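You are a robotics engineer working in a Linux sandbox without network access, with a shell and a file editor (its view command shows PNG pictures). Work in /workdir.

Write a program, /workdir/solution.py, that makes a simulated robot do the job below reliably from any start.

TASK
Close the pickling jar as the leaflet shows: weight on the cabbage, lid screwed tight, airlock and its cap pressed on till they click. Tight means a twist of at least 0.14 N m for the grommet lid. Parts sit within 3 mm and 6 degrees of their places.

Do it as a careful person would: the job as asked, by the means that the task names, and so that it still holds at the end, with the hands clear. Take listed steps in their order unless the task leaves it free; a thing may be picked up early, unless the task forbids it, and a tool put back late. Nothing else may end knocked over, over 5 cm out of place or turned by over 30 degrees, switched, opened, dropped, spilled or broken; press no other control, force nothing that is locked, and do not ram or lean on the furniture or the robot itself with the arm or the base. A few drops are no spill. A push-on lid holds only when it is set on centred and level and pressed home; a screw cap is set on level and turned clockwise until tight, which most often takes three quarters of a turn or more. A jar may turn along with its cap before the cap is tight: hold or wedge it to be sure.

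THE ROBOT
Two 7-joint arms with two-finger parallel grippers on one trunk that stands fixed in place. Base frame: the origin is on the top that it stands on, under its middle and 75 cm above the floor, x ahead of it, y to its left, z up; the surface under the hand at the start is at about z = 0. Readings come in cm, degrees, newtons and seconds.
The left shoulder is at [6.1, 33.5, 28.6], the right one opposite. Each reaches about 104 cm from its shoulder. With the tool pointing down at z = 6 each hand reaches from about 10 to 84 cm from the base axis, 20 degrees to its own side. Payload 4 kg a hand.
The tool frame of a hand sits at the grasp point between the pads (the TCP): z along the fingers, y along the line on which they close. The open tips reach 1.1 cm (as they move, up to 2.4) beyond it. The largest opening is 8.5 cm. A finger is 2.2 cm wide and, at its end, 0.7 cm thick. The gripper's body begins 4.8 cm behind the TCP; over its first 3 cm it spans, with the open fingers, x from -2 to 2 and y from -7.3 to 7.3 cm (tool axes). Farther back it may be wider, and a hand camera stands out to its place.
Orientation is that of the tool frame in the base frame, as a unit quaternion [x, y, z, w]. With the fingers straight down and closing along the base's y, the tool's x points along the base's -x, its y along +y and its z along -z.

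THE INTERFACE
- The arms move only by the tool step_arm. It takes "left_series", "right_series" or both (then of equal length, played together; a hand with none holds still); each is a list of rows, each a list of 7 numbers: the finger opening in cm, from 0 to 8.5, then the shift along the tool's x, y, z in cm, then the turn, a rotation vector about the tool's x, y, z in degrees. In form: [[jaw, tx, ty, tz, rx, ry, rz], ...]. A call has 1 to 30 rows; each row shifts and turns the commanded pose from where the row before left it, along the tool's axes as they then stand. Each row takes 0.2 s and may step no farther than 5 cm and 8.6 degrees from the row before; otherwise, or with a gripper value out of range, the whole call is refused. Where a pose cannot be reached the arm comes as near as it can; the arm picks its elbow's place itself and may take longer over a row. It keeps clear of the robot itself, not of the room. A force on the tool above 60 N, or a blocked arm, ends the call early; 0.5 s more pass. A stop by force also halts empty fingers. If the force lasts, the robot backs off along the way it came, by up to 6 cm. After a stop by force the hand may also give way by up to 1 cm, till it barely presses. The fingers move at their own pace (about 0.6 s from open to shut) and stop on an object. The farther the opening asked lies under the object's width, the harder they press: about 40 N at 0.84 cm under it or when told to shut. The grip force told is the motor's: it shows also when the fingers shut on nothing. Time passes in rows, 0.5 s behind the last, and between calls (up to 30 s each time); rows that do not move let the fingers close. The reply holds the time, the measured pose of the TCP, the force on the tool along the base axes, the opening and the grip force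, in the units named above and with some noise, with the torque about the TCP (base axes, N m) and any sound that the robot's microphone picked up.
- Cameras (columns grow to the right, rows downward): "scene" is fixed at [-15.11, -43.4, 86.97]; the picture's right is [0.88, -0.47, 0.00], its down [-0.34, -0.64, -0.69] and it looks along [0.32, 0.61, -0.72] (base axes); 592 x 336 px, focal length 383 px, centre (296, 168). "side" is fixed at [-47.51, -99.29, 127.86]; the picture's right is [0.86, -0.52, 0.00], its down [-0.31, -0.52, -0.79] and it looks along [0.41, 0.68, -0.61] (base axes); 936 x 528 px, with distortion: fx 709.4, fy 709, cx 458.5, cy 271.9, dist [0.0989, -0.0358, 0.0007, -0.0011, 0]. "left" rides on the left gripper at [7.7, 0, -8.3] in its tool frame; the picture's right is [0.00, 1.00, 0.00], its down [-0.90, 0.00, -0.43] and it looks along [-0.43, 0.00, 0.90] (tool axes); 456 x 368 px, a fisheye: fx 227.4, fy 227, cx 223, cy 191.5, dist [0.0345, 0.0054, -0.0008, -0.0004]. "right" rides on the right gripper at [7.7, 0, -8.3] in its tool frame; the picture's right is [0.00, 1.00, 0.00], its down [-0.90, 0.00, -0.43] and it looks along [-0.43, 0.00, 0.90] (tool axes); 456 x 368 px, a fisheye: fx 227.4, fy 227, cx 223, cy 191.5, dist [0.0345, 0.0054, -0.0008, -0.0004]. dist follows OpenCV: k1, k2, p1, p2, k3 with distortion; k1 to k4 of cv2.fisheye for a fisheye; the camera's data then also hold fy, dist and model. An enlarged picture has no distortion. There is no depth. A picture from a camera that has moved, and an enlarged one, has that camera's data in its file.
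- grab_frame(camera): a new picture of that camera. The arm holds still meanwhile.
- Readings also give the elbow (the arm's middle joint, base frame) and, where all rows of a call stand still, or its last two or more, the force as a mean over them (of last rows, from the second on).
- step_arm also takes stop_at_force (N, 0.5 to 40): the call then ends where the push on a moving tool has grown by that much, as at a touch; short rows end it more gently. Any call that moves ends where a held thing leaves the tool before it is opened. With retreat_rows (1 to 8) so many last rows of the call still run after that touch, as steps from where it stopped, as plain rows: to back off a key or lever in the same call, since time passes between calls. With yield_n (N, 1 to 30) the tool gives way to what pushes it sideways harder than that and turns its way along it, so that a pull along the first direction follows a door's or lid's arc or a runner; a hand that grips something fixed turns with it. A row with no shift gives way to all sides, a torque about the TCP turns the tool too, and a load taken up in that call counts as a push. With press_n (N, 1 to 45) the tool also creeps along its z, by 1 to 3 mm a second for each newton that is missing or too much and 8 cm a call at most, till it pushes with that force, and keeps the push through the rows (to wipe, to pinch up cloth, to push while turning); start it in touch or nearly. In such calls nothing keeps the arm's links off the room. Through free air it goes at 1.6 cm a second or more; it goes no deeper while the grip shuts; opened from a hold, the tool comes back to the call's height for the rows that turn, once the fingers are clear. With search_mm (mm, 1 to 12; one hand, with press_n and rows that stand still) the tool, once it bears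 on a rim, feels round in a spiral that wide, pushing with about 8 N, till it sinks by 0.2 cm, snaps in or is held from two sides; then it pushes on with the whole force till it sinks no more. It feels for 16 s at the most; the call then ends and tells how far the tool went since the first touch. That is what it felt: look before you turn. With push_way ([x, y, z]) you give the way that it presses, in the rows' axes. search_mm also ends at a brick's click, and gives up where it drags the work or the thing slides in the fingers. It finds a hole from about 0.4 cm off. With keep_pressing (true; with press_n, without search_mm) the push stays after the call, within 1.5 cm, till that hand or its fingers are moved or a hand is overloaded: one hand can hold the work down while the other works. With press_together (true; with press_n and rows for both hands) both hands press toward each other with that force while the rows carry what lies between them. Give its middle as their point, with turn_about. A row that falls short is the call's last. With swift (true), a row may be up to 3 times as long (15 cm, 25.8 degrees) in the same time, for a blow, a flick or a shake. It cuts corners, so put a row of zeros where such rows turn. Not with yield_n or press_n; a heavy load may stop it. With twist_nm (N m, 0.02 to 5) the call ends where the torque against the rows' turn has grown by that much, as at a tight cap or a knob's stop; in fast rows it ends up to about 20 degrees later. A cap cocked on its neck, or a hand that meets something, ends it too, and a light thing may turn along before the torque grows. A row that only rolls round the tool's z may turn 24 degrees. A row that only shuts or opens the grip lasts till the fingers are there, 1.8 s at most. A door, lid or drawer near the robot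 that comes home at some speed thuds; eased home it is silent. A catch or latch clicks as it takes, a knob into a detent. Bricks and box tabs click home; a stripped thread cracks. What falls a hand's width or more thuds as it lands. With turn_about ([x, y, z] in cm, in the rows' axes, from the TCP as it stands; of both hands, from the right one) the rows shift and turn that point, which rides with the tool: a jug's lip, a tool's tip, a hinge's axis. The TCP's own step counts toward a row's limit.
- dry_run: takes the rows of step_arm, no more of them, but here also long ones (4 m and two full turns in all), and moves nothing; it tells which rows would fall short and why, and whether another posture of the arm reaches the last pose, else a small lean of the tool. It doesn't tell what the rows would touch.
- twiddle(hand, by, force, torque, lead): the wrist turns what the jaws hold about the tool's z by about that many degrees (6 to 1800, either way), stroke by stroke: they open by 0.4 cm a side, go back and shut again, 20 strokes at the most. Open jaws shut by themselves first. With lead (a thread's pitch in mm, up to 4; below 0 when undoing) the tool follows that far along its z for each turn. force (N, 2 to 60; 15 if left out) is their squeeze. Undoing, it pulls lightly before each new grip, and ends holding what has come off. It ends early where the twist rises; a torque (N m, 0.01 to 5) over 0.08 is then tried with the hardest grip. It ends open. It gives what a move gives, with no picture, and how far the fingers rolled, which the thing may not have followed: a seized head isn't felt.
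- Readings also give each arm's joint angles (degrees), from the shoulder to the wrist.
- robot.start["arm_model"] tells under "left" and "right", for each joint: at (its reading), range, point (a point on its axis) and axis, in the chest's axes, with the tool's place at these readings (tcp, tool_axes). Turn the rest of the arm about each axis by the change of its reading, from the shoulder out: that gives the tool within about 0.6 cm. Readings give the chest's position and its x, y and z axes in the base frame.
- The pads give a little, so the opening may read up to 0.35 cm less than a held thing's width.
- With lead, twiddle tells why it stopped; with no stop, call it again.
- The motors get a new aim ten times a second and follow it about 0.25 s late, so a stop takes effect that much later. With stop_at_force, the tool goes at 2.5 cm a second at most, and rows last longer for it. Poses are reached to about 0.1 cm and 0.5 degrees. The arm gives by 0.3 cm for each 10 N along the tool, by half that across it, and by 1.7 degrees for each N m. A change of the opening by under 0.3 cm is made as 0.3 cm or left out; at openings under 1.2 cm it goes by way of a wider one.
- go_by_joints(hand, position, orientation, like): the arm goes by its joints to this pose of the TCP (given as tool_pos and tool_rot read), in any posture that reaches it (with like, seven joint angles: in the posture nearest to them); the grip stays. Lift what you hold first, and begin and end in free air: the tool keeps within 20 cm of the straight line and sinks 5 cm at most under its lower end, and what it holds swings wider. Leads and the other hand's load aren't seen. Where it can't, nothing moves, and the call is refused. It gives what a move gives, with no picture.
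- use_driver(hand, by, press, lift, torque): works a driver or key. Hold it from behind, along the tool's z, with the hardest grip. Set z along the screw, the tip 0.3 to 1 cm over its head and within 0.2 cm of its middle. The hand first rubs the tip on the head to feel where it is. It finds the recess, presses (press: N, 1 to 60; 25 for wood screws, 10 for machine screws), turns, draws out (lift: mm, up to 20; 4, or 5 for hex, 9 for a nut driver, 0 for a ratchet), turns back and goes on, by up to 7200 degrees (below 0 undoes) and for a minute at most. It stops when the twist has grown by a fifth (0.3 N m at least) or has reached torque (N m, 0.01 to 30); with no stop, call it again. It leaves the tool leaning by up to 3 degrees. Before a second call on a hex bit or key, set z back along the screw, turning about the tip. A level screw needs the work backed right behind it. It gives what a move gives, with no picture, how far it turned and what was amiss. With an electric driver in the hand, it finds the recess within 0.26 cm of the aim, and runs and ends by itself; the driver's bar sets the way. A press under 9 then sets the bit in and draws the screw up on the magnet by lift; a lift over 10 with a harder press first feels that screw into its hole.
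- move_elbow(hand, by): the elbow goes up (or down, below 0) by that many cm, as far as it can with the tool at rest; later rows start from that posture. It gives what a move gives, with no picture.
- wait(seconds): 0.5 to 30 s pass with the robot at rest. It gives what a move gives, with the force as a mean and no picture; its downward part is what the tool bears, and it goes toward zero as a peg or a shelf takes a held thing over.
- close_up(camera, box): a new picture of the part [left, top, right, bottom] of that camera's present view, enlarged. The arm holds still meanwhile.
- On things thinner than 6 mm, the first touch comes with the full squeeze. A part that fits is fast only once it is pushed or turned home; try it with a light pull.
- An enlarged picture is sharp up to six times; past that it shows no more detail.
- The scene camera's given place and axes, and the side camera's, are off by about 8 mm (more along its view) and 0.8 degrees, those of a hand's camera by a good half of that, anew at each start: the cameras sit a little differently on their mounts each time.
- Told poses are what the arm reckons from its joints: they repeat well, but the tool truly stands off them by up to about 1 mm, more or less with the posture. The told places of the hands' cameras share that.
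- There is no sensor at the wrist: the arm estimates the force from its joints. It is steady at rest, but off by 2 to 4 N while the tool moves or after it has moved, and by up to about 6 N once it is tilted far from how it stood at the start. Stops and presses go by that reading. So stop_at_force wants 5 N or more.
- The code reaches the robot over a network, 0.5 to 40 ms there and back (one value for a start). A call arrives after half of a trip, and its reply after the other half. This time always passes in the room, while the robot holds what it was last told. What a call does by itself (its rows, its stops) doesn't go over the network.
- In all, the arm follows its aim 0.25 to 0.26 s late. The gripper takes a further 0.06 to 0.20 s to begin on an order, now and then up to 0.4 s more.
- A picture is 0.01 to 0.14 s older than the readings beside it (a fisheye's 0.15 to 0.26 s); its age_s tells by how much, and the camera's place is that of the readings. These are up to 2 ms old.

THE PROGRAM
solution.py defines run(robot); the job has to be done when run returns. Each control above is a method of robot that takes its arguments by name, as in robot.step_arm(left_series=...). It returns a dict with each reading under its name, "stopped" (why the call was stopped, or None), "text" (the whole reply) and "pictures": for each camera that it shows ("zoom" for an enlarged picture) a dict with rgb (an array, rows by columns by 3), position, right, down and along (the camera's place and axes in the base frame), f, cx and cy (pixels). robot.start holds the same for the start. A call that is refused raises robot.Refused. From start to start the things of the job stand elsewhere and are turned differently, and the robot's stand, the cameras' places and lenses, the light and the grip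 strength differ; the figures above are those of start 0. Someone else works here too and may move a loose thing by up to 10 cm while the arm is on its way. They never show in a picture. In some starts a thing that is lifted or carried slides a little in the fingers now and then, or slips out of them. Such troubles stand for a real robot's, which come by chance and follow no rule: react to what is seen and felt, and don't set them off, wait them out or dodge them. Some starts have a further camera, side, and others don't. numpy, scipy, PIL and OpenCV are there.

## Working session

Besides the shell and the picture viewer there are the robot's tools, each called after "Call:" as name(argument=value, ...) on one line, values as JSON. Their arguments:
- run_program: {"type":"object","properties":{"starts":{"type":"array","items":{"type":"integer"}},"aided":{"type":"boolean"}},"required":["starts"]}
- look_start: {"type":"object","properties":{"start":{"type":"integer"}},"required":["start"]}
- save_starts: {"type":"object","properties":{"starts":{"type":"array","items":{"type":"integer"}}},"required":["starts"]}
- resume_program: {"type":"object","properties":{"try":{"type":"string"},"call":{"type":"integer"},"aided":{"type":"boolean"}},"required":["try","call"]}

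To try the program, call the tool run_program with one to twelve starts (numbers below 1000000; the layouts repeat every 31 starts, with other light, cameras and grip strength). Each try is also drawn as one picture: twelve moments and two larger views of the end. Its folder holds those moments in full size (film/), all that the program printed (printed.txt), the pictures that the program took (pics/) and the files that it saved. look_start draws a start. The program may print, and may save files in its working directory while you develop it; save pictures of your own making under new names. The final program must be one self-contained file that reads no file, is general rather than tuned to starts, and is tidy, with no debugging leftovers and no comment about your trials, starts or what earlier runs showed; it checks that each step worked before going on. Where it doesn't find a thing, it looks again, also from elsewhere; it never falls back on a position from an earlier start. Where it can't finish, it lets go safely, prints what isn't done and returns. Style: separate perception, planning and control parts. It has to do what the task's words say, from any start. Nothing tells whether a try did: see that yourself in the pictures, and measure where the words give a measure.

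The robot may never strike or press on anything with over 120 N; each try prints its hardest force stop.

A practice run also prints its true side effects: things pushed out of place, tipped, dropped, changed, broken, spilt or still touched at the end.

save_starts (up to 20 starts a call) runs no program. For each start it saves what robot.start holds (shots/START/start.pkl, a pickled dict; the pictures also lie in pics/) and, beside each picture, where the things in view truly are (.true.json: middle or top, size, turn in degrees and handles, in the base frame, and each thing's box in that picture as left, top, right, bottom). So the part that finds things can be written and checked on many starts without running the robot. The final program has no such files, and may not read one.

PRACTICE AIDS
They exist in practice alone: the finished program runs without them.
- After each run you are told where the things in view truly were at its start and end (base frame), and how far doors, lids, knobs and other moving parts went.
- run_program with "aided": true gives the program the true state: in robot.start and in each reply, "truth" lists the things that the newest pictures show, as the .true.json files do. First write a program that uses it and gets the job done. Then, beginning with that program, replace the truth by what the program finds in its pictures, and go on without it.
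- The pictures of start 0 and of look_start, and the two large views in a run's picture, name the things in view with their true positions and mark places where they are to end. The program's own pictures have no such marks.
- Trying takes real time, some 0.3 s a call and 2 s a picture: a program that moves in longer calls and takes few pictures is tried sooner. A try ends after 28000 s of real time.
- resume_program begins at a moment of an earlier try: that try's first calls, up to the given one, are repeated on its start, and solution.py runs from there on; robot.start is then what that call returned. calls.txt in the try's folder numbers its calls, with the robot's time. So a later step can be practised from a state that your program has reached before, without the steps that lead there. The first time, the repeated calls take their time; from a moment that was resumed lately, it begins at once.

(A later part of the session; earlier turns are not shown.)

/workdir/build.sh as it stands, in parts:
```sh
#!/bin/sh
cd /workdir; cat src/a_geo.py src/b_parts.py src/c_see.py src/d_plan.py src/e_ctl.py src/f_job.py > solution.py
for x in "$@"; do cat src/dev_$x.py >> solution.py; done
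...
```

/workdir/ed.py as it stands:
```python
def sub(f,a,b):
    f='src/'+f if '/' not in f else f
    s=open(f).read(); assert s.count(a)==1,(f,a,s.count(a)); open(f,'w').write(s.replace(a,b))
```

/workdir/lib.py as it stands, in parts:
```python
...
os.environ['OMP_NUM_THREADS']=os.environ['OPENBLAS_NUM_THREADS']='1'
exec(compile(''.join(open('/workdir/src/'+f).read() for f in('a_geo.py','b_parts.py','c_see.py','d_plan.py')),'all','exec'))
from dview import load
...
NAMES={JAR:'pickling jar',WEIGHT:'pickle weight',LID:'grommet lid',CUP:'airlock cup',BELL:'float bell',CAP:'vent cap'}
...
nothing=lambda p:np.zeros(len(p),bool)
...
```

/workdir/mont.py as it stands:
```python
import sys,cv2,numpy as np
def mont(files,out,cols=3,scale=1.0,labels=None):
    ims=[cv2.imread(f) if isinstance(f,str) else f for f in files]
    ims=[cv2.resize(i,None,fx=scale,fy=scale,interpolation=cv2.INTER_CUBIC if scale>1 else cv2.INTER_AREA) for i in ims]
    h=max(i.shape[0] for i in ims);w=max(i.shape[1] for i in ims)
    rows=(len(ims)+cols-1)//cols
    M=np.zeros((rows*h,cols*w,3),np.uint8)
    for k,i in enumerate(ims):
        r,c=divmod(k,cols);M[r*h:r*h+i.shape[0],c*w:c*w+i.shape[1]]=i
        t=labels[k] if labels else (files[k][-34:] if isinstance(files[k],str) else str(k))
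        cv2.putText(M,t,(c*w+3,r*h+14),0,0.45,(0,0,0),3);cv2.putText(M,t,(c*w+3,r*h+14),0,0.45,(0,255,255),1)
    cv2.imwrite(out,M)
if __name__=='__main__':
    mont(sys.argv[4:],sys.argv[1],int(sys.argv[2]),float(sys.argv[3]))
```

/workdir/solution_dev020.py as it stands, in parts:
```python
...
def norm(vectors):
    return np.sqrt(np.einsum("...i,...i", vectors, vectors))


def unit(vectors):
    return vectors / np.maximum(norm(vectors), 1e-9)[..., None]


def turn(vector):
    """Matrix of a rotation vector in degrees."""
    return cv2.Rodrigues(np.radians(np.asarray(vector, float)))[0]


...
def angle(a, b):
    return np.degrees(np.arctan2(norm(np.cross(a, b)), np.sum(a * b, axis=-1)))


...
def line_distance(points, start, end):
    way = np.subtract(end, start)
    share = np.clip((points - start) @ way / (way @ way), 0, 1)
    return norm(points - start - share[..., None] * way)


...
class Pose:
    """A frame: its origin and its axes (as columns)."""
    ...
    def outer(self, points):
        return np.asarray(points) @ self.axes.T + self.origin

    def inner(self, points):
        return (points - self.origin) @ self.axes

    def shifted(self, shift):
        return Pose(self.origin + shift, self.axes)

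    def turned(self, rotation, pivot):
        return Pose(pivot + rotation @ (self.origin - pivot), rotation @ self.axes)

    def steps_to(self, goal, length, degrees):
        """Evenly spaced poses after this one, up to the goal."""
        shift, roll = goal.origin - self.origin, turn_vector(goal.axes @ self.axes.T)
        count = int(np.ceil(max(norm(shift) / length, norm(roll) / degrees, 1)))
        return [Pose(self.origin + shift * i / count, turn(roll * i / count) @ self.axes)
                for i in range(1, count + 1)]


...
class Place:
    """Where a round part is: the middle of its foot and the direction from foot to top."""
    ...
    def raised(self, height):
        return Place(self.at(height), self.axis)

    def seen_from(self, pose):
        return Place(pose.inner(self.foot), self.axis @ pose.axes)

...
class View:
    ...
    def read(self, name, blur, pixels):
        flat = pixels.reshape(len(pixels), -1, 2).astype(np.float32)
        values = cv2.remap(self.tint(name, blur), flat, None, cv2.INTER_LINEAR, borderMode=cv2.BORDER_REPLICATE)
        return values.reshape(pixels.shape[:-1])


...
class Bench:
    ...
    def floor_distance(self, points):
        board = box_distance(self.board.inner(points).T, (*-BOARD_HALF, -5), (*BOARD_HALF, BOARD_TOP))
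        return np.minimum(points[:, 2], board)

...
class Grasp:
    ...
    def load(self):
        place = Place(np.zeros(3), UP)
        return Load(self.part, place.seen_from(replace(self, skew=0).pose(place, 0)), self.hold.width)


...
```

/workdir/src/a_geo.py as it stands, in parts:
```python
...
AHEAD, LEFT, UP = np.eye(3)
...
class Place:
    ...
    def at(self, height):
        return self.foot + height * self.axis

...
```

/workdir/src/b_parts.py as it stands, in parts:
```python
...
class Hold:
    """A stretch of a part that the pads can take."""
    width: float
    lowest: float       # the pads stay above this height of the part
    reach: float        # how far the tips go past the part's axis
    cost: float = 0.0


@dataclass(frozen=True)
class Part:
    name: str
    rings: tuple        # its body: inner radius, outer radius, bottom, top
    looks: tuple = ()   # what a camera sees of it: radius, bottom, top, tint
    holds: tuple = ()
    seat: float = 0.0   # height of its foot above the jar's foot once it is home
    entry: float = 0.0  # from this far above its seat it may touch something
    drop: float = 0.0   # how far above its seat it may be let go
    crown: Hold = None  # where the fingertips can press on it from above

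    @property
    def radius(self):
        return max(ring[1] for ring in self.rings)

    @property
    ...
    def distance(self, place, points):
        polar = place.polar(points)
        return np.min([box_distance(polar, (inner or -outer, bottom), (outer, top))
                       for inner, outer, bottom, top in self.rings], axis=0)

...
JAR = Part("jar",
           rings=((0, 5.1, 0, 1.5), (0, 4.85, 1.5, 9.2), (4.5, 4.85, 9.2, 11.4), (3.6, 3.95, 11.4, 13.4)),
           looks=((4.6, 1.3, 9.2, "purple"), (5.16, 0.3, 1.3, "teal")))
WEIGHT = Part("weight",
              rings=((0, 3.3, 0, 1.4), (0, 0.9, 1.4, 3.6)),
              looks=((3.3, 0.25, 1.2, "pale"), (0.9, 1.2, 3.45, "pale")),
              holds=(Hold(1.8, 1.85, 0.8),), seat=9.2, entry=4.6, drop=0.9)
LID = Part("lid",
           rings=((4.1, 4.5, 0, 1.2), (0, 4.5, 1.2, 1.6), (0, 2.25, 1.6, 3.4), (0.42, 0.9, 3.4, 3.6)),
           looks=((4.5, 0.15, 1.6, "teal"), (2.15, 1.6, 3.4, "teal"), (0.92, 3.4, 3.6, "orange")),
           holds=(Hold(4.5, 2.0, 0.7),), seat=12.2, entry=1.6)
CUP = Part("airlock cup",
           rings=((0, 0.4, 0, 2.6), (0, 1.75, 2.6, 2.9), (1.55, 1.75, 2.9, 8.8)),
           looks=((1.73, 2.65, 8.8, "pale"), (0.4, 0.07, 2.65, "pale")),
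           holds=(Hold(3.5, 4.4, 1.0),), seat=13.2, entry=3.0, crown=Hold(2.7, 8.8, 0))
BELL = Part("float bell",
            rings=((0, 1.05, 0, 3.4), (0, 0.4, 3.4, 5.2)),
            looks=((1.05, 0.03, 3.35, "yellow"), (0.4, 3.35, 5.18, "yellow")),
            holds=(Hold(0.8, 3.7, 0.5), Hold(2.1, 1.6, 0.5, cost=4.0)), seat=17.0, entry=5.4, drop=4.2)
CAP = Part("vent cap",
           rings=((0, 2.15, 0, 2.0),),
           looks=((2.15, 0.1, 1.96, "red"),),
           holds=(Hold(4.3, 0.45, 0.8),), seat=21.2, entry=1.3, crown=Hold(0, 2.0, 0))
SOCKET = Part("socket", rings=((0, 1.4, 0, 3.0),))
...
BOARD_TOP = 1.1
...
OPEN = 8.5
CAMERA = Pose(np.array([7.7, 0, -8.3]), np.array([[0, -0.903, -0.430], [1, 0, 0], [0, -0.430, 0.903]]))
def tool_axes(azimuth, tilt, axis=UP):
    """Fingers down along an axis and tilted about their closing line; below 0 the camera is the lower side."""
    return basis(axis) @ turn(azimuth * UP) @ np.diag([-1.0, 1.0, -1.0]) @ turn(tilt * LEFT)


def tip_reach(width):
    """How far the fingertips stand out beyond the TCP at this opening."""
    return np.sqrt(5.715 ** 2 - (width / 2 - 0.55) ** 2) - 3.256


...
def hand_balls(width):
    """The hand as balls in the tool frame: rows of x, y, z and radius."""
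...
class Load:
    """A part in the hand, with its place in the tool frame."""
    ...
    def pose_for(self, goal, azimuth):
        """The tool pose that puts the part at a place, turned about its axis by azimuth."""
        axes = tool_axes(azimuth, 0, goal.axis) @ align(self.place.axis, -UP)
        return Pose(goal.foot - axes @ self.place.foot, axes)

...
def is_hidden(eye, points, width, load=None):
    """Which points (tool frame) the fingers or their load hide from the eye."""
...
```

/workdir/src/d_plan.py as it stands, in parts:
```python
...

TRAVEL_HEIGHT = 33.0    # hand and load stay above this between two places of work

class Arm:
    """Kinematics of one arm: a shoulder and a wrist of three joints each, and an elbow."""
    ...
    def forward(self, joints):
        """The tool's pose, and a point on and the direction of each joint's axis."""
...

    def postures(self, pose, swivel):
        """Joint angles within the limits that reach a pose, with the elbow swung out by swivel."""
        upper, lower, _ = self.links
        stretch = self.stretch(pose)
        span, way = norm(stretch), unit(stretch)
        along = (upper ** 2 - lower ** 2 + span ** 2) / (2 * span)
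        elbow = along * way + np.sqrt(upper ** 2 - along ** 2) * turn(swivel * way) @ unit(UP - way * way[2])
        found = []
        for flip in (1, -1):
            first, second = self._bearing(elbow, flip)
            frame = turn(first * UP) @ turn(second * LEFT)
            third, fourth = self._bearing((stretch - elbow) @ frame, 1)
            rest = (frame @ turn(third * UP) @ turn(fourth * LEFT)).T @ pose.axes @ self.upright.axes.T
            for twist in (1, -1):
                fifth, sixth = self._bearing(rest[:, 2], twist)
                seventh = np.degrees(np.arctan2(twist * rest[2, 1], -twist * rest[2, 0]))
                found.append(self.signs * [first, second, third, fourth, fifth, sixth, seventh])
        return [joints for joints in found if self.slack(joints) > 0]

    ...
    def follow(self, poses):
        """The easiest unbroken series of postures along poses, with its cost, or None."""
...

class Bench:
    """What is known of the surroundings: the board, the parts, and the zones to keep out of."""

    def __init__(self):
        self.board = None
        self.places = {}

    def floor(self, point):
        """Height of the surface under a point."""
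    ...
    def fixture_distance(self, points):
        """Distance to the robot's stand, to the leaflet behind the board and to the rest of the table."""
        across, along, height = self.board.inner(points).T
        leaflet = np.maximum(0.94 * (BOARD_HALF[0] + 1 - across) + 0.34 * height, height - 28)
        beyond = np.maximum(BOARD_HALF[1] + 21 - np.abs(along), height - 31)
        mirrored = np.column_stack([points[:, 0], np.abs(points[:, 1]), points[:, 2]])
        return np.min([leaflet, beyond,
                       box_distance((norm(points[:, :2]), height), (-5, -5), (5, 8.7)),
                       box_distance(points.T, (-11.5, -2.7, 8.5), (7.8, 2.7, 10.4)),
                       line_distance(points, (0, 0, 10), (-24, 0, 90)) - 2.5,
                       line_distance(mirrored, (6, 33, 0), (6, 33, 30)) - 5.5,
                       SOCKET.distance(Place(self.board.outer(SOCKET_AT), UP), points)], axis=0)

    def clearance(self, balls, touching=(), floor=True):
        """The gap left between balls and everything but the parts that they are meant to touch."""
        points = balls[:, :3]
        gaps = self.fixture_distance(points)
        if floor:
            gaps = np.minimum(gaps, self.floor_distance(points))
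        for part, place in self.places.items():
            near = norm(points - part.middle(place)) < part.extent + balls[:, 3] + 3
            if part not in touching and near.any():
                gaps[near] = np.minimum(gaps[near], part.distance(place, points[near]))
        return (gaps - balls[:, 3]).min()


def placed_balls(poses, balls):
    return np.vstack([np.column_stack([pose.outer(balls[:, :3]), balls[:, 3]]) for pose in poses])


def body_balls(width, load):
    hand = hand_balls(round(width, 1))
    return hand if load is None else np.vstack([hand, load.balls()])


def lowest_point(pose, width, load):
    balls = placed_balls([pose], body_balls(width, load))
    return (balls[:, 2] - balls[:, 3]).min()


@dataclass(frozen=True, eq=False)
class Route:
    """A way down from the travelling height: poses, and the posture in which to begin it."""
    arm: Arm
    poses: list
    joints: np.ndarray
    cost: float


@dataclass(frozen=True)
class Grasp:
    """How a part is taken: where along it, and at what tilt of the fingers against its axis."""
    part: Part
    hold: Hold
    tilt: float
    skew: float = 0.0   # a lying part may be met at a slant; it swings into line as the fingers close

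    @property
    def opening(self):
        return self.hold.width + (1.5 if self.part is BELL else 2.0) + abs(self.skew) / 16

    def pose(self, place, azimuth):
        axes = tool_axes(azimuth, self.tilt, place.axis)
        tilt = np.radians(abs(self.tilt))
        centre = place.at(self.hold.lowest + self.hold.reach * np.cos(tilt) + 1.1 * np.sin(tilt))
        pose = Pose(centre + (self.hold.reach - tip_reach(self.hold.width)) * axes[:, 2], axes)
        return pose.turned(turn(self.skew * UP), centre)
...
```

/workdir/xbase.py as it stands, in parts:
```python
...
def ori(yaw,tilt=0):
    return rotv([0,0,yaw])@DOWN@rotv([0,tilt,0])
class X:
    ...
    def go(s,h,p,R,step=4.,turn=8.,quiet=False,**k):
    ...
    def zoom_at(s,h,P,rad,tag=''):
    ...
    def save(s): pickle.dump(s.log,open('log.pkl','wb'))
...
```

View /workdir/v/a.png

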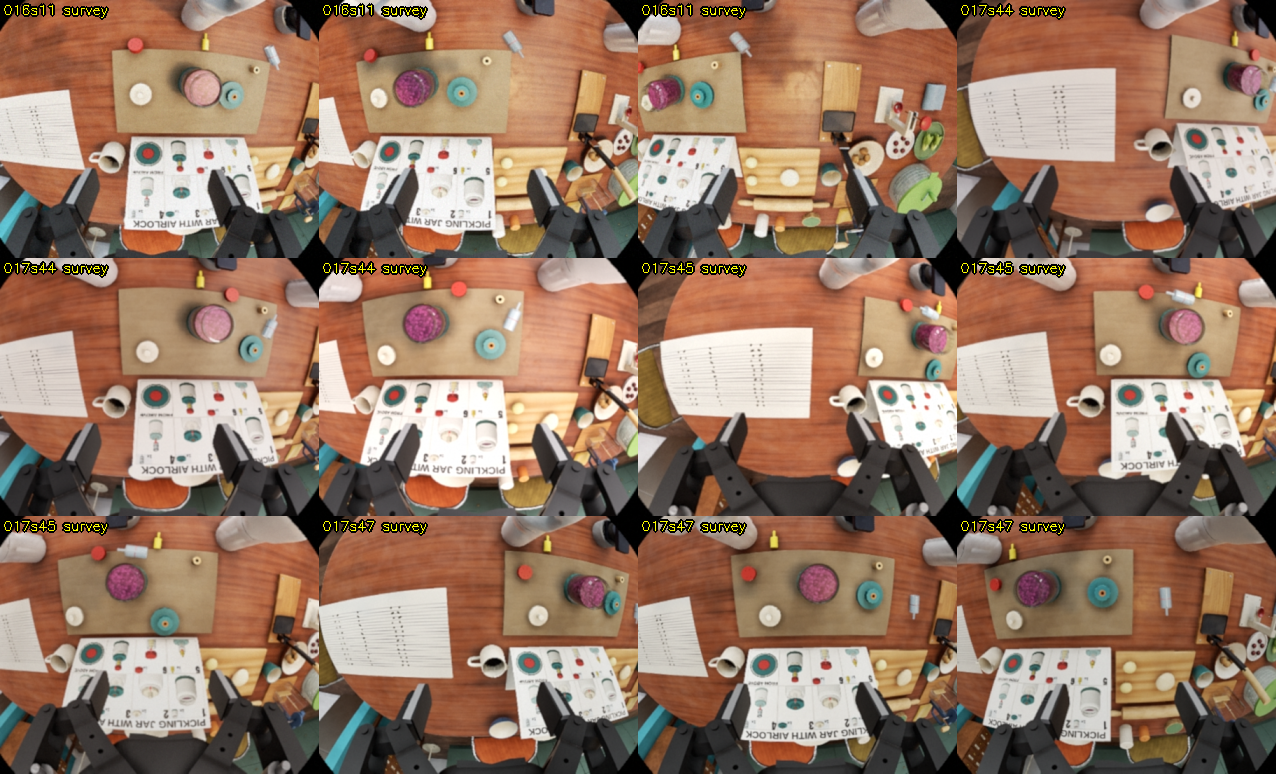

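```bash
cd /workdir && cat truth.py; cat > t8.py <<'E'
import json,glob,numpy as np
for n in range(20):
    T={}
    for f in glob.glob(f'shots/{n}/**/*.true.json',recursive=True):
        d=json.load(open(f))
        for t in (d if isinstance(d,list) else d.get('things',d.get('truth'))): T[t['name']]=t
    b=np.array(T['pickling board']['centre'][:2]);s='%2d B(%.0f,%.0f)'%(n,*b)
    for k in('pickle weight','grommet lid','airlock cup','float bell','vent cap'):
        if k in T:
            t=T[k];s+=' | %s %5.1f %5.1f z%.1f t%2d'%(k.split()[1][:3],*(t['centre'][:2]-b),t['centre'][2],t.get('tilt',0))+(' y%4d'%t['yaw'] if 'cup' in k else '')
        else: s+=' | ?'
    print(s)
E
python3 t8.py
```

```text
import json,glob,pickle,sys
def truth(s):
    T={}
    for f in sorted(glob.glob(f'shots/{s}/pics/*.true.json')):
        for t in json.load(open(f))['things']:
            T.setdefault(t['name'],t)
    return T
if __name__=='__main__':
  for s in map(int,sys.argv[1:]):
    d=pickle.load(open(f'shots/{s}/start.pkl','rb'))
    print('==',s,list(d['pictures']),d['left_tool_pos'],d['right_tool_pos'],d['right_tool_rot'],d['chest position'])
    T=truth(s)
    for n,t in sorted(T.items()):
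        if any(k in n for k in ['pickl','bell','lid','airlock','vent']):
            print('  %-18s'%n,t.get('centre'),t.get('size'),t.get('yaw'),t.get('tilt'),t.get('foot_top_z'))
    print('   other:',[(n,t['centre']) for n,t in T.items() if not any(k in n for k in ['pickl','bell','lid','airlock','vent'])])
 0 B(26,3) | wei   9.6  17.9 z2.9 t 0 | lid  -1.7  15.2 z2.9 t 0 | cup -12.9  13.4 z2.8 t91 y -85 | bel -12.8   1.8 z3.7 t 0 | cap  -3.3 -24.1 z2.1 t 0
 1 B(30,-31) | wei   0.0 -14.1 z2.9 t 0 | lid  -0.3  11.9 z2.9 t 0 | cup -10.9  12.7 z2.8 t91 y-179 | bel  -7.5 -20.1 z3.7 t 0 | cap  -1.1 -23.1 z2.1 t 0
 2 B(26,-2) | wei   2.9 -15.9 z2.9 t 0 | lid   7.7  20.2 z2.9 t 0 | cup  -4.0  14.7 z2.8 t91 y-103 | bel -12.8   5.4 z3.7 t 0 | cap -13.2  -9.1 z2.1 t 0
 3 B(26,3) | wei   3.5 -20.9 z2.9 t 0 | lid   2.3  12.5 z2.9 t 0 | cup -13.2  16.8 z2.8 t90 y -75 | bel  -4.2 -16.5 z3.7 t 0 | cap -12.4 -20.1 z2.1 t 0
 4 B(26,-37) | wei   2.9 -13.0 z2.9 t 0 | lid   3.3  15.7 z2.9 t 0 | cup  -5.4  21.3 z2.8 t91 y  86 | bel   3.6 -22.3 z3.7 t 0 | cap -12.4  -9.8 z2.1 t 0
 5 B(30,-31) | wei   2.1 -14.5 z2.9 t 0 | lid   6.2  11.8 z2.9 t 0 | cup  -8.7  13.3 z2.8 t91 y -93 | bel -11.4 -22.3 z3.7 t 0 | cap  -3.5 -23.0 z2.1 t 0Traceback (most recent call last):
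  File "/workdir/t8.py", line 7, in <module>
    b=np.array(T['pickling board']['centre'][:2]);s='%2d B(%.0f,%.0f)'%(n,*b)
               ~^^^^^^^^^^^^^^^^^^
KeyError: 'pickling board'
```

```bash
cd /workdir && sed -i "s/    b=np.array(T\['pickling board'\]/    if 'pickling board' not in T: print(n,list(T));continue\n    b=np.array(T['pickling board']/" t8.py && python3 t8.py | tail -14
```

```text
6 ['pickling jar', 'pickle weight', 'float bell', 'grommet lid', 'airlock cup', 'vent cap', 'bean jug', 'masa ball', 'nutcracker lever', 'pastry dough', 'pastry board', 'pickling leaflet', 'butter churn crank', 'rolling pin', 'scrap cup']
 7 B(26,3) | wei   7.3 -19.9 z2.9 t 0 | lid   3.7  13.3 z2.9 t 0 | cup -10.0  10.4 z2.8 t91 y-107 | bel  -7.0  15.6 z3.7 t 0 | cap  -4.6 -19.8 z2.1 t 0
 8 B(26,-2) | wei   2.4 -21.9 z2.9 t 0 | lid   7.9  19.4 z2.9 t 0 | cup  -4.6  24.0 z2.8 t91 y-157 | bel  -7.2  12.9 z3.7 t 0 | cap -14.6 -21.5 z1.7 t22
9 ['pickling jar', 'pickle weight', 'float bell', 'grommet lid', 'airlock cup', 'vent cap', 'pickling leaflet', 'bean jug', 'masa ball', 'pastry dough', 'nutcracker lever', 'pastry board', 'butter churn crank', 'rolling pin', 'scrap cup']
10 ['pickling jar', 'pickle weight', 'float bell', 'grommet lid', 'airlock cup', 'vent cap', 'bean jug', 'pickling leaflet', 'masa ball', 'nutcracker lever']
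11 B(30,-32) | wei   0.1 -17.4 z2.9 t 0 | lid  -0.7  11.4 z2.9 t 0 | cup -15.1  26.8 z1.7 t91 y-143 | bel -16.6   1.7 z1.0 t89 | cap -14.5 -18.8 z1.8 t23
12 B(26,-2) | wei   8.9 -19.7 z2.9 t 0 | lid  -0.1  16.9 z2.9 t 0 | cup -13.2  24.9 z2.8 t90 y  32 | bel -12.9  -6.0 z3.7 t 0 | cap  -2.5 -24.5 z2.1 t 0
13 B(26,-2) | wei   5.7 -17.7 z2.9 t 0 | lid   3.2  16.4 z2.9 t 0 | cup  -5.6  22.8 z2.8 t91 y -21 | bel -16.8  -2.2 z1.0 t90 | cap -13.0   7.2 z2.1 t 0
14 B(26,3) | wei   6.5 -21.2 z2.9 t 0 | lid   9.3   9.5 z2.9 t 0 | cup -12.8  -0.2 z2.8 t91 y  80 | bel -16.2   7.3 z1.0 t89 | cap -13.1 -10.5 z2.1 t 0
15 B(30,8) | wei   9.8  -0.9 z2.9 t 0 | lid   8.0  12.5 z2.9 t 0 | cup -11.1  10.2 z2.8 t91 y  24 | bel -16.9  16.5 z1.0 t90 | cap -10.0 -17.5 z2.1 t 0
16 B(26,-11) | wei   6.5 -14.7 z2.9 t 0 | lid  -0.7  16.9 z2.9 t 0 | cup   1.9  36.3 z1.8 t90 y -81 | bel -17.0 -12.7 z1.0 t89 | cap  -7.0 -20.3 z2.1 t 0
17 ['pickling jar', 'pickle weight', 'float bell', 'grommet lid', 'airlock cup', 'vent cap', 'masa ball', 'pastry dough', 'pastry board', 'bean jug', 'pickling leaflet', 'nutcracker lever', 'rolling pin', 'butter churn crank', 'scrap cup']
18 B(26,3) | wei   9.3   7.2 z2.9 t 0 | lid   3.7  20.8 z2.9 t 0 | cup  -5.0  15.4 z2.8 t91 y-174 | bel  -7.6   7.4 z3.7 t 0 | cap  -3.0 -24.4 z2.1 t 0
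19 ['pickling jar', 'pickle weight', 'float bell', 'grommet lid', 'airlock cup', 'vent cap', 'masa ball', 'pastry dough', 'pickling leaflet', 'pastry board', 'bean jug', 'nutcracker lever', 'rolling pin', 'butter churn crank', 'scrap cup']
```

```bash
cd /workdir && cp -r src src_020 && python3 - <<'E'
s=open('src/d_plan.py').read()
head=s[:s.index("class Bench:")]
head=head.replace('''    def postures(self, pose, swivel):''','''    def reaches(self, pose):
        return self.REACH[0] < norm(self.stretch(pose)) < self.REACH[1]

    def climb(self, pose, rise):
        """Poses that lead up by some height, bent toward or away from the shoulder where the reach ends."""
        poses = []
        for height in np.linspace(0, rise, 1 + int(np.ceil(max(rise, 0) / 7)))[1:]:
            stretch = self.stretch(pose) + height * UP
            level = stretch * [1, 1, 0]
            near, far = np.sqrt(np.maximum(np.add(self.REACH, (1, -1)) ** 2 - stretch[2] ** 2, 0))
            poses.append(pose.shifted(height * UP + unit(level) * np.clip(norm(level), near, far) - level))
        return poses

    def postures(self, pose, swivel):''')
head=head.replace("TRAVEL_HEIGHT = 33.0    # hand and load stay above this between two places of work","TRAVEL_HEIGHT = 33.0    # hand and load stay above this while the arm goes by its joints")
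bench=s[s.index("class Bench:"):s.index("def placed_balls")]
bench=bench.replace('''    def clearance(self, balls, touching=(), floor=True):
        """The gap left between balls and everything but the parts that they are meant to touch."""''','''    def clearance(self, balls, apart_from=None, floor=True):
        """The gap left between balls and the surroundings."""''').replace("if part not in touching and near.any()","if part is not apart_from and near.any()")
rest='''def placed_balls(poses, balls):
    return np.vstack([np.column_stack([pose.outer(balls[:, :3]), balls[:, 3]]) for pose in poses])


def body_balls(width, load=None):
    hand = hand_balls(round(width, 1))
    return hand if load is None else np.vstack([hand, load.balls()])


def lowest_point(pose, width, load):
    balls = placed_balls([pose], body_balls(width, load))
    return (balls[:, 2] - balls[:, 3]).min()


def filled_in(poses, length=2.5):
    return poses[:1] + [step for a, b in zip(poses, poses[1:]) for step in a.steps_to(b, length, 15.0)]


def over(start, goal):
    """From one pose to another: first up, then across, then down."""
    rise = goal.origin[2] - start.origin[2]
    return [start.shifted(rise * UP) if rise > 0 else goal.shifted(-rise * UP), goal]


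@dataclass(frozen=True, eq=False)
class Route:
    """Poses to go through, the first of them in free air."""
    arm: Arm
    poses: list
    lead: list          # the way down to them from the travelling height
    joints: np.ndarray  # the posture in which to begin that way
    cost: float


@dataclass(frozen=True)
class Grasp:
    """How a part is taken: where along it, and at what tilt of the fingers against its axis."""
    part: Part
    hold: Hold
    tilt: float
    skew: float = 0.0   # a lying part may be met at a slant

    @property
    def span(self):
        """The opening at which the pads meet the part."""
        skew = np.radians(abs(self.skew))
        return (self.hold.width + 2.2 * np.sin(skew)) / np.cos(skew)

    @property
    def opening(self):
        return min(self.span + self.hold.play, OPEN)

    def pose(self, place, azimuth):
        axes = tool_axes(azimuth, self.tilt, place.axis)
        tilt = np.radians(abs(self.tilt))
        centre = place.at(self.hold.lowest + self.hold.reach * np.cos(tilt) + 1.1 * np.sin(tilt))
        pose = Pose(centre + (self.hold.reach - tip_reach(self.hold.width)) * axes[:, 2], axes)
        return pose.turned(turn(self.skew * UP), centre)

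    def load(self):
        place = Place(np.zeros(3), UP)
        return Load(self.part, place.seen_from(replace(self, skew=0).pose(place, 0)), self.hold.width)


def cheapest(options, check, count=1):
    """The best results of check over (cost, option) pairs, which are tried in order of their cost."""
    found = []
    for cost, option in sorted(options, key=lambda entry: entry[0]):
        if len(found) >= count + 9 or (len(found) >= count and cost + 0.7 > found[count - 1][0]):
            break
        route = check(option)
        if route is not None:
            found.append((cost + route.cost, option, route))
            found.sort(key=lambda entry: entry[0])
    return [(option, replace(route, cost=cost)) for cost, option, route in found[:count]]


class Planner:
    """Finds grasps, viewpoints and routes that the arm can reach and that touch nothing."""

    def __init__(self, bench):
        self.bench = bench

    def route(self, arm, poses, width, load=None, wanted=1.0, beyond=()):
        """Check a series of poses; those beyond it only have to be in reach. None if it cannot be done."""
        hand = body_balls(width)
        if not all(map(arm.reaches, poses)) or self.bench.clearance(placed_balls(poses[-1:], hand)) < 0:
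            return None
        lead = [*arm.climb(poses[0], TRAVEL_HEIGHT - lowest_point(poses[0], width, load))[::-1], poses[0]]
        dense = filled_in(lead + poses[1:])
        balls = placed_balls(dense, hand)
        if self.bench.clearance(balls) < 0:
            return None
        if load and self.bench.clearance(placed_balls(dense, load.balls()), load.part, False) < -0.25:
            return None
        followed = arm.follow(dense + filled_in([poses[-1], *beyond])[1:])
        if followed is None:
            return None
        cost, path = followed
        gap = self.bench.clearance(np.vstack([balls[balls[:, 3] > 0.3], *map(arm.balls, path[::-3])]))
        return Route(arm, poses, lead, path[0], cost + 2 * max(0, wanted - gap) / wanted) if gap > 0 else None

    def crossings(self, arm, start, goal, width, load):
        """Ways on straight lines from one pose to another, the lowest first."""
        ends = [(pose, lowest_point(pose, width, load)) for pose in (start, goal)]
        for level in np.arange(max(height for _, height in ends), TRAVEL_HEIGHT + 4, 4.0):
            up, down = ([pose, *arm.climb(pose, level - height)] for pose, height in ends)
            across = filled_in([up[-1], down[-1]])
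            if (self.bench.clearance(placed_balls(across, body_balls(width, load))) > 1.0
                    and arm.follow(filled_in(up + down[::-1]))):
                yield up[1:] + down[::-1]

    def deliveries(self, arm, load, count=1):
        """Routes that bring a held part straight down onto its seat, or as near as it may be let go."""
        part = load.part
        seat = self.bench.places[JAR].raised(part.seat)

        def check(azimuth):
            pose = load.pose_for(seat, azimuth)
            for drop in np.arange(0, part.drop + 0.01, 0.15):
                if self.bench.clearance(placed_balls([pose.shifted(drop * UP)], body_balls(load.width + 1))) > 0:
                    poses = [pose.shifted(height * UP) for height in (part.entry + 1.5, drop)]
                    route = self.route(arm, poses, load.width + 1, wanted=1.5)
                    return route and replace(route, cost=route.cost + drop)
            return None

        return [route for _, route in cheapest([(0, 140 * i) for i in range(18)], check, count)]

    def set_downs(self, arm, load, count=1):
        """Routes that put a held part down on a free spot of the board."""
        part, bench = load.part, self.bench
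        rests = [(0, UP, 0.0)] if part is not CUP else []
        if part in (CUP, BELL):
            rests += [(1, axis, part.radius) for axis in (LEFT, -LEFT, -AHEAD, AHEAD)]
        options = []
        for across, along in itertools.product((-7, -2, 3, 8), range(-20, 21, 5)):
            spot = bench.board.outer((across, along, BOARD_TOP))
            room = bench.clearance(np.array([[*spot[:2], 3.0, part.extent]]), part, False)
            cramp = max(0, 9 - room) / 2 + max(0, 30 - norm((spot - arm.shoulder)[:2])) / 8
            for (cost, axis, height), azimuth in itertools.product(rests if room > 2 else [], range(0, 360, 30)):
                place = Place(spot + height * UP - (axis * part.height / 2 if height else 0), axis)
                pose = load.pose_for(place, azimuth)
                options.append((cost + cramp + (angle(pose.axes[:, 2], -UP) / 40) ** 2, pose))
        found = cheapest(options, lambda pose: self.route(arm, [pose.shifted(3 * UP), pose], load.width + 2, load), count)
        return [route for _, route in found]

    def pickups(self, arms, part, holds, skews, onward, count=3):
        """Ways to take a part from which onward(arm, load) finds a route: (grasp, route) pairs."""
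        place, known = self.bench.places[part], {}

        def check(option):
            arm, grasp, azimuth, slanting = option
            key, pose = (arm, grasp.hold, grasp.tilt), grasp.pose(place, azimuth)
            start = pose.shifted(6 * (-pose.axes[:, 2] if slanting else UP))
            if known.get(key) == [] or not arm.reaches(pose) or not self.fits_round(grasp, start, pose):
                return None
            route = self.route(arm, [start, pose], grasp.opening, grasp.load())
            if route and key not in known:
                known[key] = onward(arm, grasp.load())
            return replace(route, cost=route.cost + known[key][0].cost) if route and known[key] else None

        options = []
        tilts = (0, 5, 10, 15, 20, 27, 35, 45, 55, 65, 73, 81, 90, 99, 107, 115, 125)
        for tilt, azimuth in itertools.product({*tilts, *(-tilt for tilt in tilts)}, range(0, 360, 10)):
            axes = tool_axes(azimuth, tilt, place.axis)
            lean, roll = angle(axes[:, 2], -UP), abs(angle(axes[:, 1], UP) - 90)
            if lean < 60 and roll < 35:
                for hold, skew, (arm, extra) in itertools.product(holds, skews, arms):
                    cost = extra + hold.cost + roll / 12 + (lean / 35) ** 2 + abs(tilt) / 30 + abs(skew) / 10
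                    options += [(cost + 0.3 * slanting, (arm, Grasp(part, hold, tilt, skew), azimuth, slanting))
                                for slanting in range(1 + (lean > 8))]
        return [(option[1], route) for option, route in cheapest(options, check, count)]

    def to_the_jar(self, arms, part):
        """Ways to take a part so that it can be put in its place."""
        return self.pickups(arms, part, part.holds, (0,), self.deliveries)

    def into_the_open(self, arms, part):
        """Ways to take a part that is hard to get at, only to put it down where there is more room."""
        skews = (0, 15, -15, 28, -28, 40, -40) if self.bench.places[part].tilt > 60 else (0,)
        return self.pickups(arms, part, part.rough_holds or part.holds, skews, self.set_downs)

    def fits_round(self, grasp, start, pose):
        """Whether the open fingers get round the part, and close, without meeting anything."""
        closed = placed_balls([pose], body_balls(grasp.hold.width))
        return (self.bench.clearance(closed, grasp.part) > 0
                and self.bench.clearance(placed_balls(start.steps_to(pose, 1.0, 15.0)[2:], body_balls(grasp.opening))) > 0)

    def viewpoint(self, arm, part, choices, width, load=None, distance=22.0, then=()):
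        """A route from a pose in which the hand's camera sees a part clearly, on through further poses.

        choices lists (cost, tool axes).
        """
        place = self.bench.places[part]
        skin, middle = part.skin(place), place.at(part.height * 0.6)
        others = [(other, there) for other, there in self.bench.places.items() if norm((there.foot - place.foot)[:2]) > 2]

        def check(pose):
            rays = unit(CAMERA.inner(pose.inner(skin)))
            if (np.any(np.abs(rays[:, :2]) > (0.8, 0.7))
                    or is_hidden(CAMERA.origin, pose.inner(skin), width, load).mean() > 0.03
                    or self.bench.clearance(placed_balls([pose], body_balls(width, load))) < 1.2):
                return None
            poses = [pose, *over(pose, then[0])] if then else [pose]
            route = self.route(arm, poses, width, load, 1.0 if then else 3.0, then[1:])
            if route is None:
                return None
            eye = pose.outer(CAMERA.origin)
            rays = (eye + (skin - eye) * np.linspace(0.2, 0.95, 24)[:, None, None]).reshape(-1, 3)
            gaps = np.min([self.bench.fixture_distance(rays), *(other.distance(there, rays) for other, there in others)], axis=0)
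            blocked = (gaps < 0).reshape(24, -1).any(axis=0).mean()
            return replace(route, poses=poses + list(then[1:]), cost=route.cost + 10 * blocked) if blocked < 0.4 else None

        options, best_slant = [], 36 if part is JAR else 18
        for (cost, axes), upward, sideways, extra in itertools.product(choices, (0, 9, 18, 27), (0, -20, 20, -36, 36), (0, 6, 12, 20)):
            way = axes @ CAMERA.axes @ turn(upward * AHEAD) @ turn(sideways * LEFT) @ UP
            slant = angle(way, -UP)
            if slant < 62:
                pose = Pose(middle - (distance + extra) * way - axes @ CAMERA.origin, axes)
                options.append((cost + extra / 6 + abs(sideways) / 30 + ((slant - best_slant) / 18) ** 2, pose))
        found = cheapest(options, check)
        return found[0][1] if found else None

    def from_above(self, arms, part, hold, sweeps=(0,), count=3):
        """Ways to meet a part on the jar from above and turn clockwise by a sweep: (grasp, sweep, route)."""
        place = self.bench.places[part]

        def check(option):
            arm, grasp, azimuth, sweep = option
            poses = [grasp.pose(place, azimuth - turned) for turned in range(0, sweep + 1, 15)]
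            return self.route(arm, [poses[0].shifted(3.5 * UP), *poses], grasp.opening, wanted=2.0)

        options = [(extra + abs(tilt) / 4 + (max(sweeps) - sweep) / 40, (arm, Grasp(part, hold, tilt), azimuth, sweep))
                   for arm, extra in arms for tilt in (0, 5, -5, 10, -10, 20, -20, 30, -30)
                   for sweep in sweeps for azimuth in range(0, 360, 30)]
        return [(option[1], option[3], route) for option, route in cheapest(options, check, count)]

    def swing_is_clear(self, arm, goal, width, load):
        """Whether hand and load stay clear while the joints go evenly to a posture."""
        poses = [arm.forward(joints)[0] for joints in np.linspace(arm.joints, goal, 25)]
        return self.bench.clearance(placed_balls(poses, body_balls(width, load))) > 0.5
'''
open('src/d_plan.py','w').write(head+bench+rest)
import ed
ed.sub('b_parts.py','''    cost: float = 0.0

''','''    play: float = 2.0   # by how much the fingers open wider on their way in
    cost: float = 0.0

''')
ed.sub('b_parts.py','''    holds: tuple = ()
''','''    holds: tuple = ()
    rough_holds: tuple = ()     # good enough to move it into the open
''')
ed.sub('b_parts.py','''holds=(Hold(3.5, 4.4, 1.0),), seat=13.2, entry=3.0, crown=Hold(2.7, 8.8, 0))''','''holds=(Hold(3.5, 4.4, 1.0), Hold(3.5, 5.6, 0.6, 1.2, cost=1.5)),
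           rough_holds=tuple(Hold(3.5, lowest, 0.4, 1.2, abs(lowest - 4.6) / 2) for lowest in (3.2, 4.6, 6.0, 7.0)),
           seat=13.2, entry=3.0, crown=Hold(2.7, 9.1, 0, 0))''')
ed.sub('b_parts.py','''holds=(Hold(0.8, 3.7, 0.5), Hold(2.1, 1.6, 0.5, cost=4.0)), seat=17.0, entry=5.4, drop=4.2)''','''holds=(Hold(0.8, 3.9, 0.5, 1.5),),
            rough_holds=(Hold(2.1, 0.6, 0.5, 1.5), Hold(2.1, 0.6, 0.15, 1.2, 1.0), Hold(2.1, -0.4, 0.15, 1.2, 1.5)),
            seat=17.0, entry=5.4, drop=2.2)''')
ed.sub('b_parts.py','crown=Hold(0, 2.0, 0))','crown=Hold(0, 2.3, 0, 0))')
ed.sub('b_parts.py','holds=(Hold(4.3, 0.45, 0.8),), seat','holds=(Hold(4.3, 0.45, 0.8), Hold(4.3, 0.45, 0.5, 1.0, cost=1.5)), seat')
E
cat > t2.py <<'E'
from lib import *
PL=pickle.load(open('places.pkl','rb'));st=pickle.load(open('shots/0/start.pkl','rb'))
def solve(b,parts=(WEIGHT,LID,CUP,BELL,CAP)):
    arms=[(Arm(st,'right'),0),(Arm(st,'left'),1.5)];P=Planner(b);out=[];ok=True
    for p in(WEIGHT,LID,CUP,BELL,CAP):
        if p in parts:
            t=time.time();r=P.to_the_jar(arms,p);tag=''
            if not r: tag='RELOC ';r=P.into_the_open(arms,p)
            if r:
                g,ro=r[0];out.append('%s %s%s t%d%s%s c%.1f %.0fs'%(p.name[-4:],tag,ro.arm.side[0],g.tilt,'*' if g.hold.cost else '','k%d'%g.skew if g.skew else '',ro.cost,time.time()-t))
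            else: ok=False;out.append(p.name+' NONE %.0fs %s %s'%(time.time()-t,p.middle(b.places[p]),b.places[p].axis))
        b.places[p]=b.places[JAR].raised(p.seat)
        if p is LID and p in parts:
            r=P.from_above(arms,LID,LID.holds[0],(150,90,45)); out.append('stroke %s t%d %d c%.1f'%(r[0][2].arm.side[0],r[0][0].tilt,r[0][1],r[0][2].cost) if r else 'NOSTROKE')
    return ok,' | '.join(out)
def bench_of(name):
    b=Bench();b.places={p:Place(*PL[name][n]) for p,n in NAMES.items()};b.places[JAR]=Place(np.array([*b.places[JAR].foot[:2],1.1]),UP)
    b.board=Pose(np.array([*(b.places[JAR].foot[:2]+[3.5,1]),0]),np.eye(3));return b
if __name__=='__main__':
  for name in PL:
    if len(sys.argv)>1 and name.split('s')[1] not in sys.argv[1:]: continue
    print(name,solve(bench_of(name))[1],flush=True)
E
python3 t2.py 11 44 45 46 47 4 31
```

```text
016s11 ight r t0 c4.1 1s | lid r t0 c3.4 1s | stroke r t0 150 c1.2 |  cup r t99* c9.4 3s | float bell NONE 8s [ 13.85 -30.29   1.05] [-1.    0.01  0.02] |  cap r t-35 c4.2 1s
016s4 ight r t-10 c3.5 1s | lid r t-5 c3.3 1s | stroke r t-10 150 c4.5 |  cup r t65 c5.6 2s | bell r t0 c2.5 1s |  cap r t-20 c3.8 1s
017s31 ight r t0 c2.6 0s | lid r t0 c0.5 0s | stroke r t0 150 c0.0 |  cup r t-81 c4.8 2s | bell r t-5 c2.5 1s |  cap r t-15 c2.3 1s
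017s44 ight r t0 c2.3 1s | lid r t0 c0.6 0s | stroke r t0 150 c0.0 |  cup r t-81 c5.0 2s | bell RELOC l t90* c10.4 12s |  cap r t0 c0.1 0s
017s45 ight r t0 c2.0 1s | lid r t0 c0.5 0s | stroke r t0 150 c0.0 |  cup RELOC r t73 c11.0 11s | bell r t90 c8.4 4s |  cap r t0 c3.3 1s
017s46 ight r t0 c1.1 1s | lid r t0 c2.2 1s | stroke r t0 150 c0.0 |  cup r t-90 c5.0 2s | bell RELOC r t-90 c6.6 6s |  cap r t0 c2.4 1s
017s47 ight r t0 c3.5 1s | lid r t0 c0.6 1s | stroke r t0 150 c0.6 |  cup r t-73 c5.4 3s | bell RELOC l t107*k15 c12.2 7s |  cap r t-27 c3.9 1s
```

```bash
cd /workdir && cat > t9.py <<'E'
from t2 import *
b=bench_of('016s11')
for p in(WEIGHT,LID,CUP): b.places[p]=b.places[JAR].raised(p.seat)
P=Planner(b);R=[];place=b.places[BELL]
for side in('left','right'):
  arm=Arm(st,side)
  for hold,skew,tilt,az in itertools.product(BELL.rough_holds,(0,15,-15,28,-28,40,-40,55,-55),[s*t for s in(1,-1) for t in(55,65,73,81,90,99,107,115,125,135)],range(0,360,10)):
    g=Grasp(BELL,hold,tilt,skew);ax=tool_axes(az,tilt,place.axis)
    if angle(ax[:,2],-UP)>60 or abs(angle(ax[:,1],UP)-90)>35: continue
    pose=g.pose(place,az)
    if not arm.reaches(pose): continue
    B=placed_balls([pose],body_balls(g.opening));c=b.clearance(B,BELL,False)
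    if c<-.6: continue
    C=placed_balls([pose],body_balls(hold.width));fl=min((b.floor_distance(X[:,:3])-X[:,3]).min() for X in(B,C))
    f=arm.follow([pose]);a=b.clearance(arm.balls(f[1][0])) if f else -9
    own=b.clearance(B,None,False)
    R.append((min(c,fl*3,a/2),side,hold.lowest,hold.reach,skew,tilt,az,c,fl,a,own))
for r in sorted(R,reverse=True)[:25]: print(*['%.2f'%x if isinstance(x,float) else x for x in r])
E
python3 t9.py
```

```text
-0.34 left 0.60 0.15 40 -107 10 -0.34 -0.08 6.97 -0.34
-0.35 left 0.60 0.15 28 -107 10 -0.35 -0.08 7.78 -0.35
-0.41 left 0.60 0.15 -15 90 200 -0.03 -0.14 6.33 -0.03
-0.45 left 0.60 0.15 15 -99 10 -0.45 0.17 4.41 -0.45
-0.51 left 0.60 0.50 15 -99 10 -0.47 -0.17 4.31 -0.47
-0.51 left 0.60 0.15 0 -90 20 -0.51 -0.09 5.00 -0.51
-0.68 left 0.60 0.15 55 -107 10 -0.36 -0.23 5.69 -0.36
-0.82 left -0.40 0.15 0 99 200 -0.44 -0.27 8.88 -0.44
-0.83 left 0.60 0.15 55 -115 10 -0.59 -0.28 9.90 -0.59
-0.89 left 0.60 0.15 15 -99 20 0.14 -0.30 6.95 0.14
-0.89 left 0.60 0.15 -15 99 200 -0.39 -0.30 9.04 -0.39
-0.90 left 0.60 0.50 40 -107 10 -0.48 -0.30 6.90 -0.48
-0.90 left 0.60 0.50 28 -107 10 -0.52 -0.30 7.71 -0.52
-0.90 left 0.60 0.50 15 -107 10 -0.60 -0.30 8.36 -0.60
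-0.94 left 0.60 0.50 55 -107 10 -0.41 -0.31 5.60 -0.41
-0.95 left -0.40 0.15 15 -99 20 0.92 -0.32 7.56 0.43
-0.99 left -0.40 0.15 40 -99 20 -0.44 -0.33 4.66 -0.44
-1.02 left -0.40 0.15 15 -99 10 -0.22 -0.34 5.20 -0.22
-1.02 left -0.40 0.15 28 -99 20 0.22 -0.34 6.15 0.22
-1.17 left -0.40 0.15 55 -107 20 -0.27 -0.39 6.68 -0.27
-1.17 left 0.60 0.15 0 107 200 -0.16 -0.39 11.37 -0.16
-1.32 left 0.60 0.15 15 -107 20 0.63 -0.44 10.44 0.44
-1.32 left 0.60 0.15 55 -115 20 0.30 -0.44 10.37 0.30
-1.33 left -0.40 0.15 40 -99 10 -0.40 -0.44 3.40 -0.40
-1.33 left -0.40 0.15 28 -99 10 0.10 -0.44 4.36 0.10
```

```bash
cd /workdir && python3 - <<'E'
import ed
ed.sub('d_plan.py',"line_distance(mirrored, (6, 33, 0), (6, 33, 30)) - 5.5,","line_distance(mirrored, (6, 33, 0), (6, 33, 30)) - 4.7,\n                       norm(mirrored - (6, 33, 28)) - 7.0,")
s=open('t9.py').read()
s=s.replace("range(0,360,10)","range(0,360,5)").replace("c,fl,a,own))","c,fl,a,own,pose,B))")
s=s[:s.index("for r in sorted")]+'''for r in sorted(R,key=lambda r:-r[0])[:14]:
    pose,B=r[-2:];G={'fix':b.fixture_distance(B[:,:3])-B[:,3],**{p.name:p.distance(q,B[:,:3])-B[:,3] for p,q in b.places.items() if p is not BELL}}
    print(*['%.2f'%x if isinstance(x,float) else x for x in r[:-2]],[(k,round(float(v.min()),2),pose.inner(B[v.argmin(),:3]).round(1).tolist()) for k,v in G.items() if v.min()<.5])
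'''
open('t9.py','w').write(s)
E
python3 t9.py
```

```text
0.14 left 0.60 0.15 28 -99 10 0.14 0.08 2.67 0.14 [('fix', 0.14, [-5.6, -0.0, -8.0])]
-0.06 left 0.60 0.15 15 -99 10 -0.06 0.17 3.42 -0.06 [('fix', 0.35, [-5.6, 1.5, -8.0]), ('jar', -0.06, [9.8, 1.5, -8.2])]
-0.18 left 0.60 0.15 28 -99 15 0.15 -0.06 3.40 0.15 [('fix', 0.15, [-5.6, 1.5, -8.0])]
-0.21 left 0.60 0.15 15 -99 15 0.58 -0.07 4.44 0.41 []
-0.27 left 0.60 0.15 28 -99 5 0.19 -0.09 2.34 0.19 [('fix', 0.19, [-5.6, -0.0, -8.0]), ('lid', 0.41, [8.0, 4.6, -14.0])]
-0.29 left 0.60 0.15 40 -99 5 -0.29 -0.05 1.80 -0.29 [('fix', -0.29, [-5.6, -1.5, -8.0]), ('jar', -0.04, [2.0, 7.1, -7.9]), ('lid', 0.33, [2.0, 7.1, -9.5])]
-0.34 left 0.60 0.15 40 -107 10 -0.34 -0.08 5.80 -0.34 [('jar', -0.34, [2.0, 7.1, -7.9]), ('lid', 0.31, [2.0, 7.1, -9.5])]
-0.35 left 0.60 0.15 28 -107 10 -0.35 -0.08 6.60 -0.35 [('jar', -0.35, [2.0, 6.9, -9.5]), ('lid', 0.27, [2.0, 6.9, -9.5])]
-0.37 left 0.60 0.15 40 -99 15 -0.37 -0.03 2.27 -0.37 [('fix', -0.37, [-5.6, -0.0, -8.0])]
-0.41 left 0.60 0.15 -15 90 200 0.77 -0.14 5.18 0.43 []
-0.41 left 0.60 0.15 40 -99 10 -0.41 -0.05 1.82 -0.41 [('fix', -0.41, [-5.6, -1.5, -8.0])]
-0.43 left 0.60 0.15 0 -90 15 -0.43 0.11 2.00 -0.43 [('fix', -0.01, [-5.6, 1.5, -8.0]), ('jar', -0.43, [9.8, 1.5, -8.2]), ('weight', 0.23, [9.8, 1.5, -8.2]), ('lid', -0.38, [9.8, 1.5, -9.9])]
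-0.46 left 0.60 0.50 40 -99 5 -0.30 -0.15 1.66 -0.30 [('fix', -0.3, [-5.6, -1.5, -8.0]), ('jar', -0.21, [2.0, 7.1, -9.5])]
-0.46 left 0.60 0.15 40 -107 15 0.34 -0.15 6.14 0.34 [('jar', 0.34, [2.0, 7.1, -4.8])]
```

```bash
cd /workdir && cat > e3.py <<'E'
def run(robot):
    x=X(robot);h='right'
    for yaw in(0,60,120):
        x.go(h,[37.58,1.09,32.72],ori(yaw-32),quiet=True)
        x.last=robot.wait(seconds=.5)
        x.zoom_at('side',[37.58,1.09,42.72],15,'y%d'%yaw)
    x.zoom_at('side',[6,-33,20],22,'base')
    x.zoom_at('side',[0,0,12],15,'pole')
    x.save()
E
cat xbase.py e3.py > solution.py
```

```text
(no output)
```

Call:
run_program(starts=[0], aided=true)

```text
start 0: the program ran to its end; ended at 10 s after 11 calls; force stops 0; side effects: none; picture: runs/022_start0/film.png
truly, at the start (base frame, cm): pickling jar middle [22.0, 2.0, 7.8], turned -90.0 degrees; pickle weight middle [35.1, 20.9, 2.9], turned 92.0 degrees; float bell middle [12.7, 4.8, 3.7], turned -115.0 degrees; grommet lid middle [23.8, 18.2, 2.9], turned -10.0 degrees; airlock cup middle [12.6, 16.4, 2.8], turned -85.0 degrees; vent cap middle [22.2, -21.1, 2.1], turned 43.0 degrees; nutcracker lever middle [40.8, 60.0, 19.6], turned to -95.0 degrees (shut -95.0, open 0.0); pickling leaflet middle [50.5, 3.0, 13.3], turned -90.0 degrees; pickling board middle [25.5, 3.0, 2.1], turned -90.0 degrees; masa ball middle [50.1, 29.9, 3.3]; pastry dough middle [57.1, 44.0, 3.3]; pastry board middle [57.0, 40.0, 0.8], turned 180.0 degrees; masa ball middle [59.1, 28.9, 3.3]; butter churn crank middle [72.0, 63.1, 23.7], turned to -0.0 degrees (shut 0.0, open 360.0); scrap cup middle [55.0, 59.5, 3.0], turned 180.0 degrees; bean jug middle [47.0, -27.1, 4.3], turned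 -90.0 degrees
truly, at the end (base frame, cm): pickling jar middle [22.0, 2.0, 7.8], turned -90.0 degrees; pickle weight middle [35.1, 20.9, 2.9], turned 92.0 degrees; float bell middle [12.7, 4.8, 3.7], turned -115.0 degrees; grommet lid middle [23.8, 18.2, 2.9], turned -10.0 degrees; airlock cup middle [12.6, 16.4, 2.8], turned -85.0 degrees; vent cap middle [22.2, -21.1, 2.1], turned 43.0 degrees; nutcracker lever middle [40.8, 60.0, 19.6], turned to -95.0 degrees (shut -95.0, open 0.0); pickling leaflet middle [50.5, 3.0, 13.3], turned -90.0 degrees; pickling board middle [25.5, 3.0, 2.1], turned -90.0 degrees; masa ball middle [50.1, 29.9, 3.3]; pastry dough middle [57.1, 44.0, 3.3]; pastry board middle [57.0, 40.0, 0.8], turned 180.0 degrees; masa ball middle [59.1, 28.9, 3.3]; butter churn crank middle [72.0, 63.1, 23.7], turned to -0.0 degrees (shut 0.0, open 360.0); scrap cup middle [55.0, 59.5, 3.0], turned 180.0 degrees; bean jug middle [47.0, -27.1, 4.3], turned -90.0 degrees
truly, parts that move: nutcracker lever turns from -95 (shut) to 0 (open) degrees: -95 at the start, -95 to -95 on the way, -95 at the end; butter churn crank turns from 0 (shut) to 360 (open) degrees: -0 at the start, -0 to -0 on the way, -0 at the end
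```

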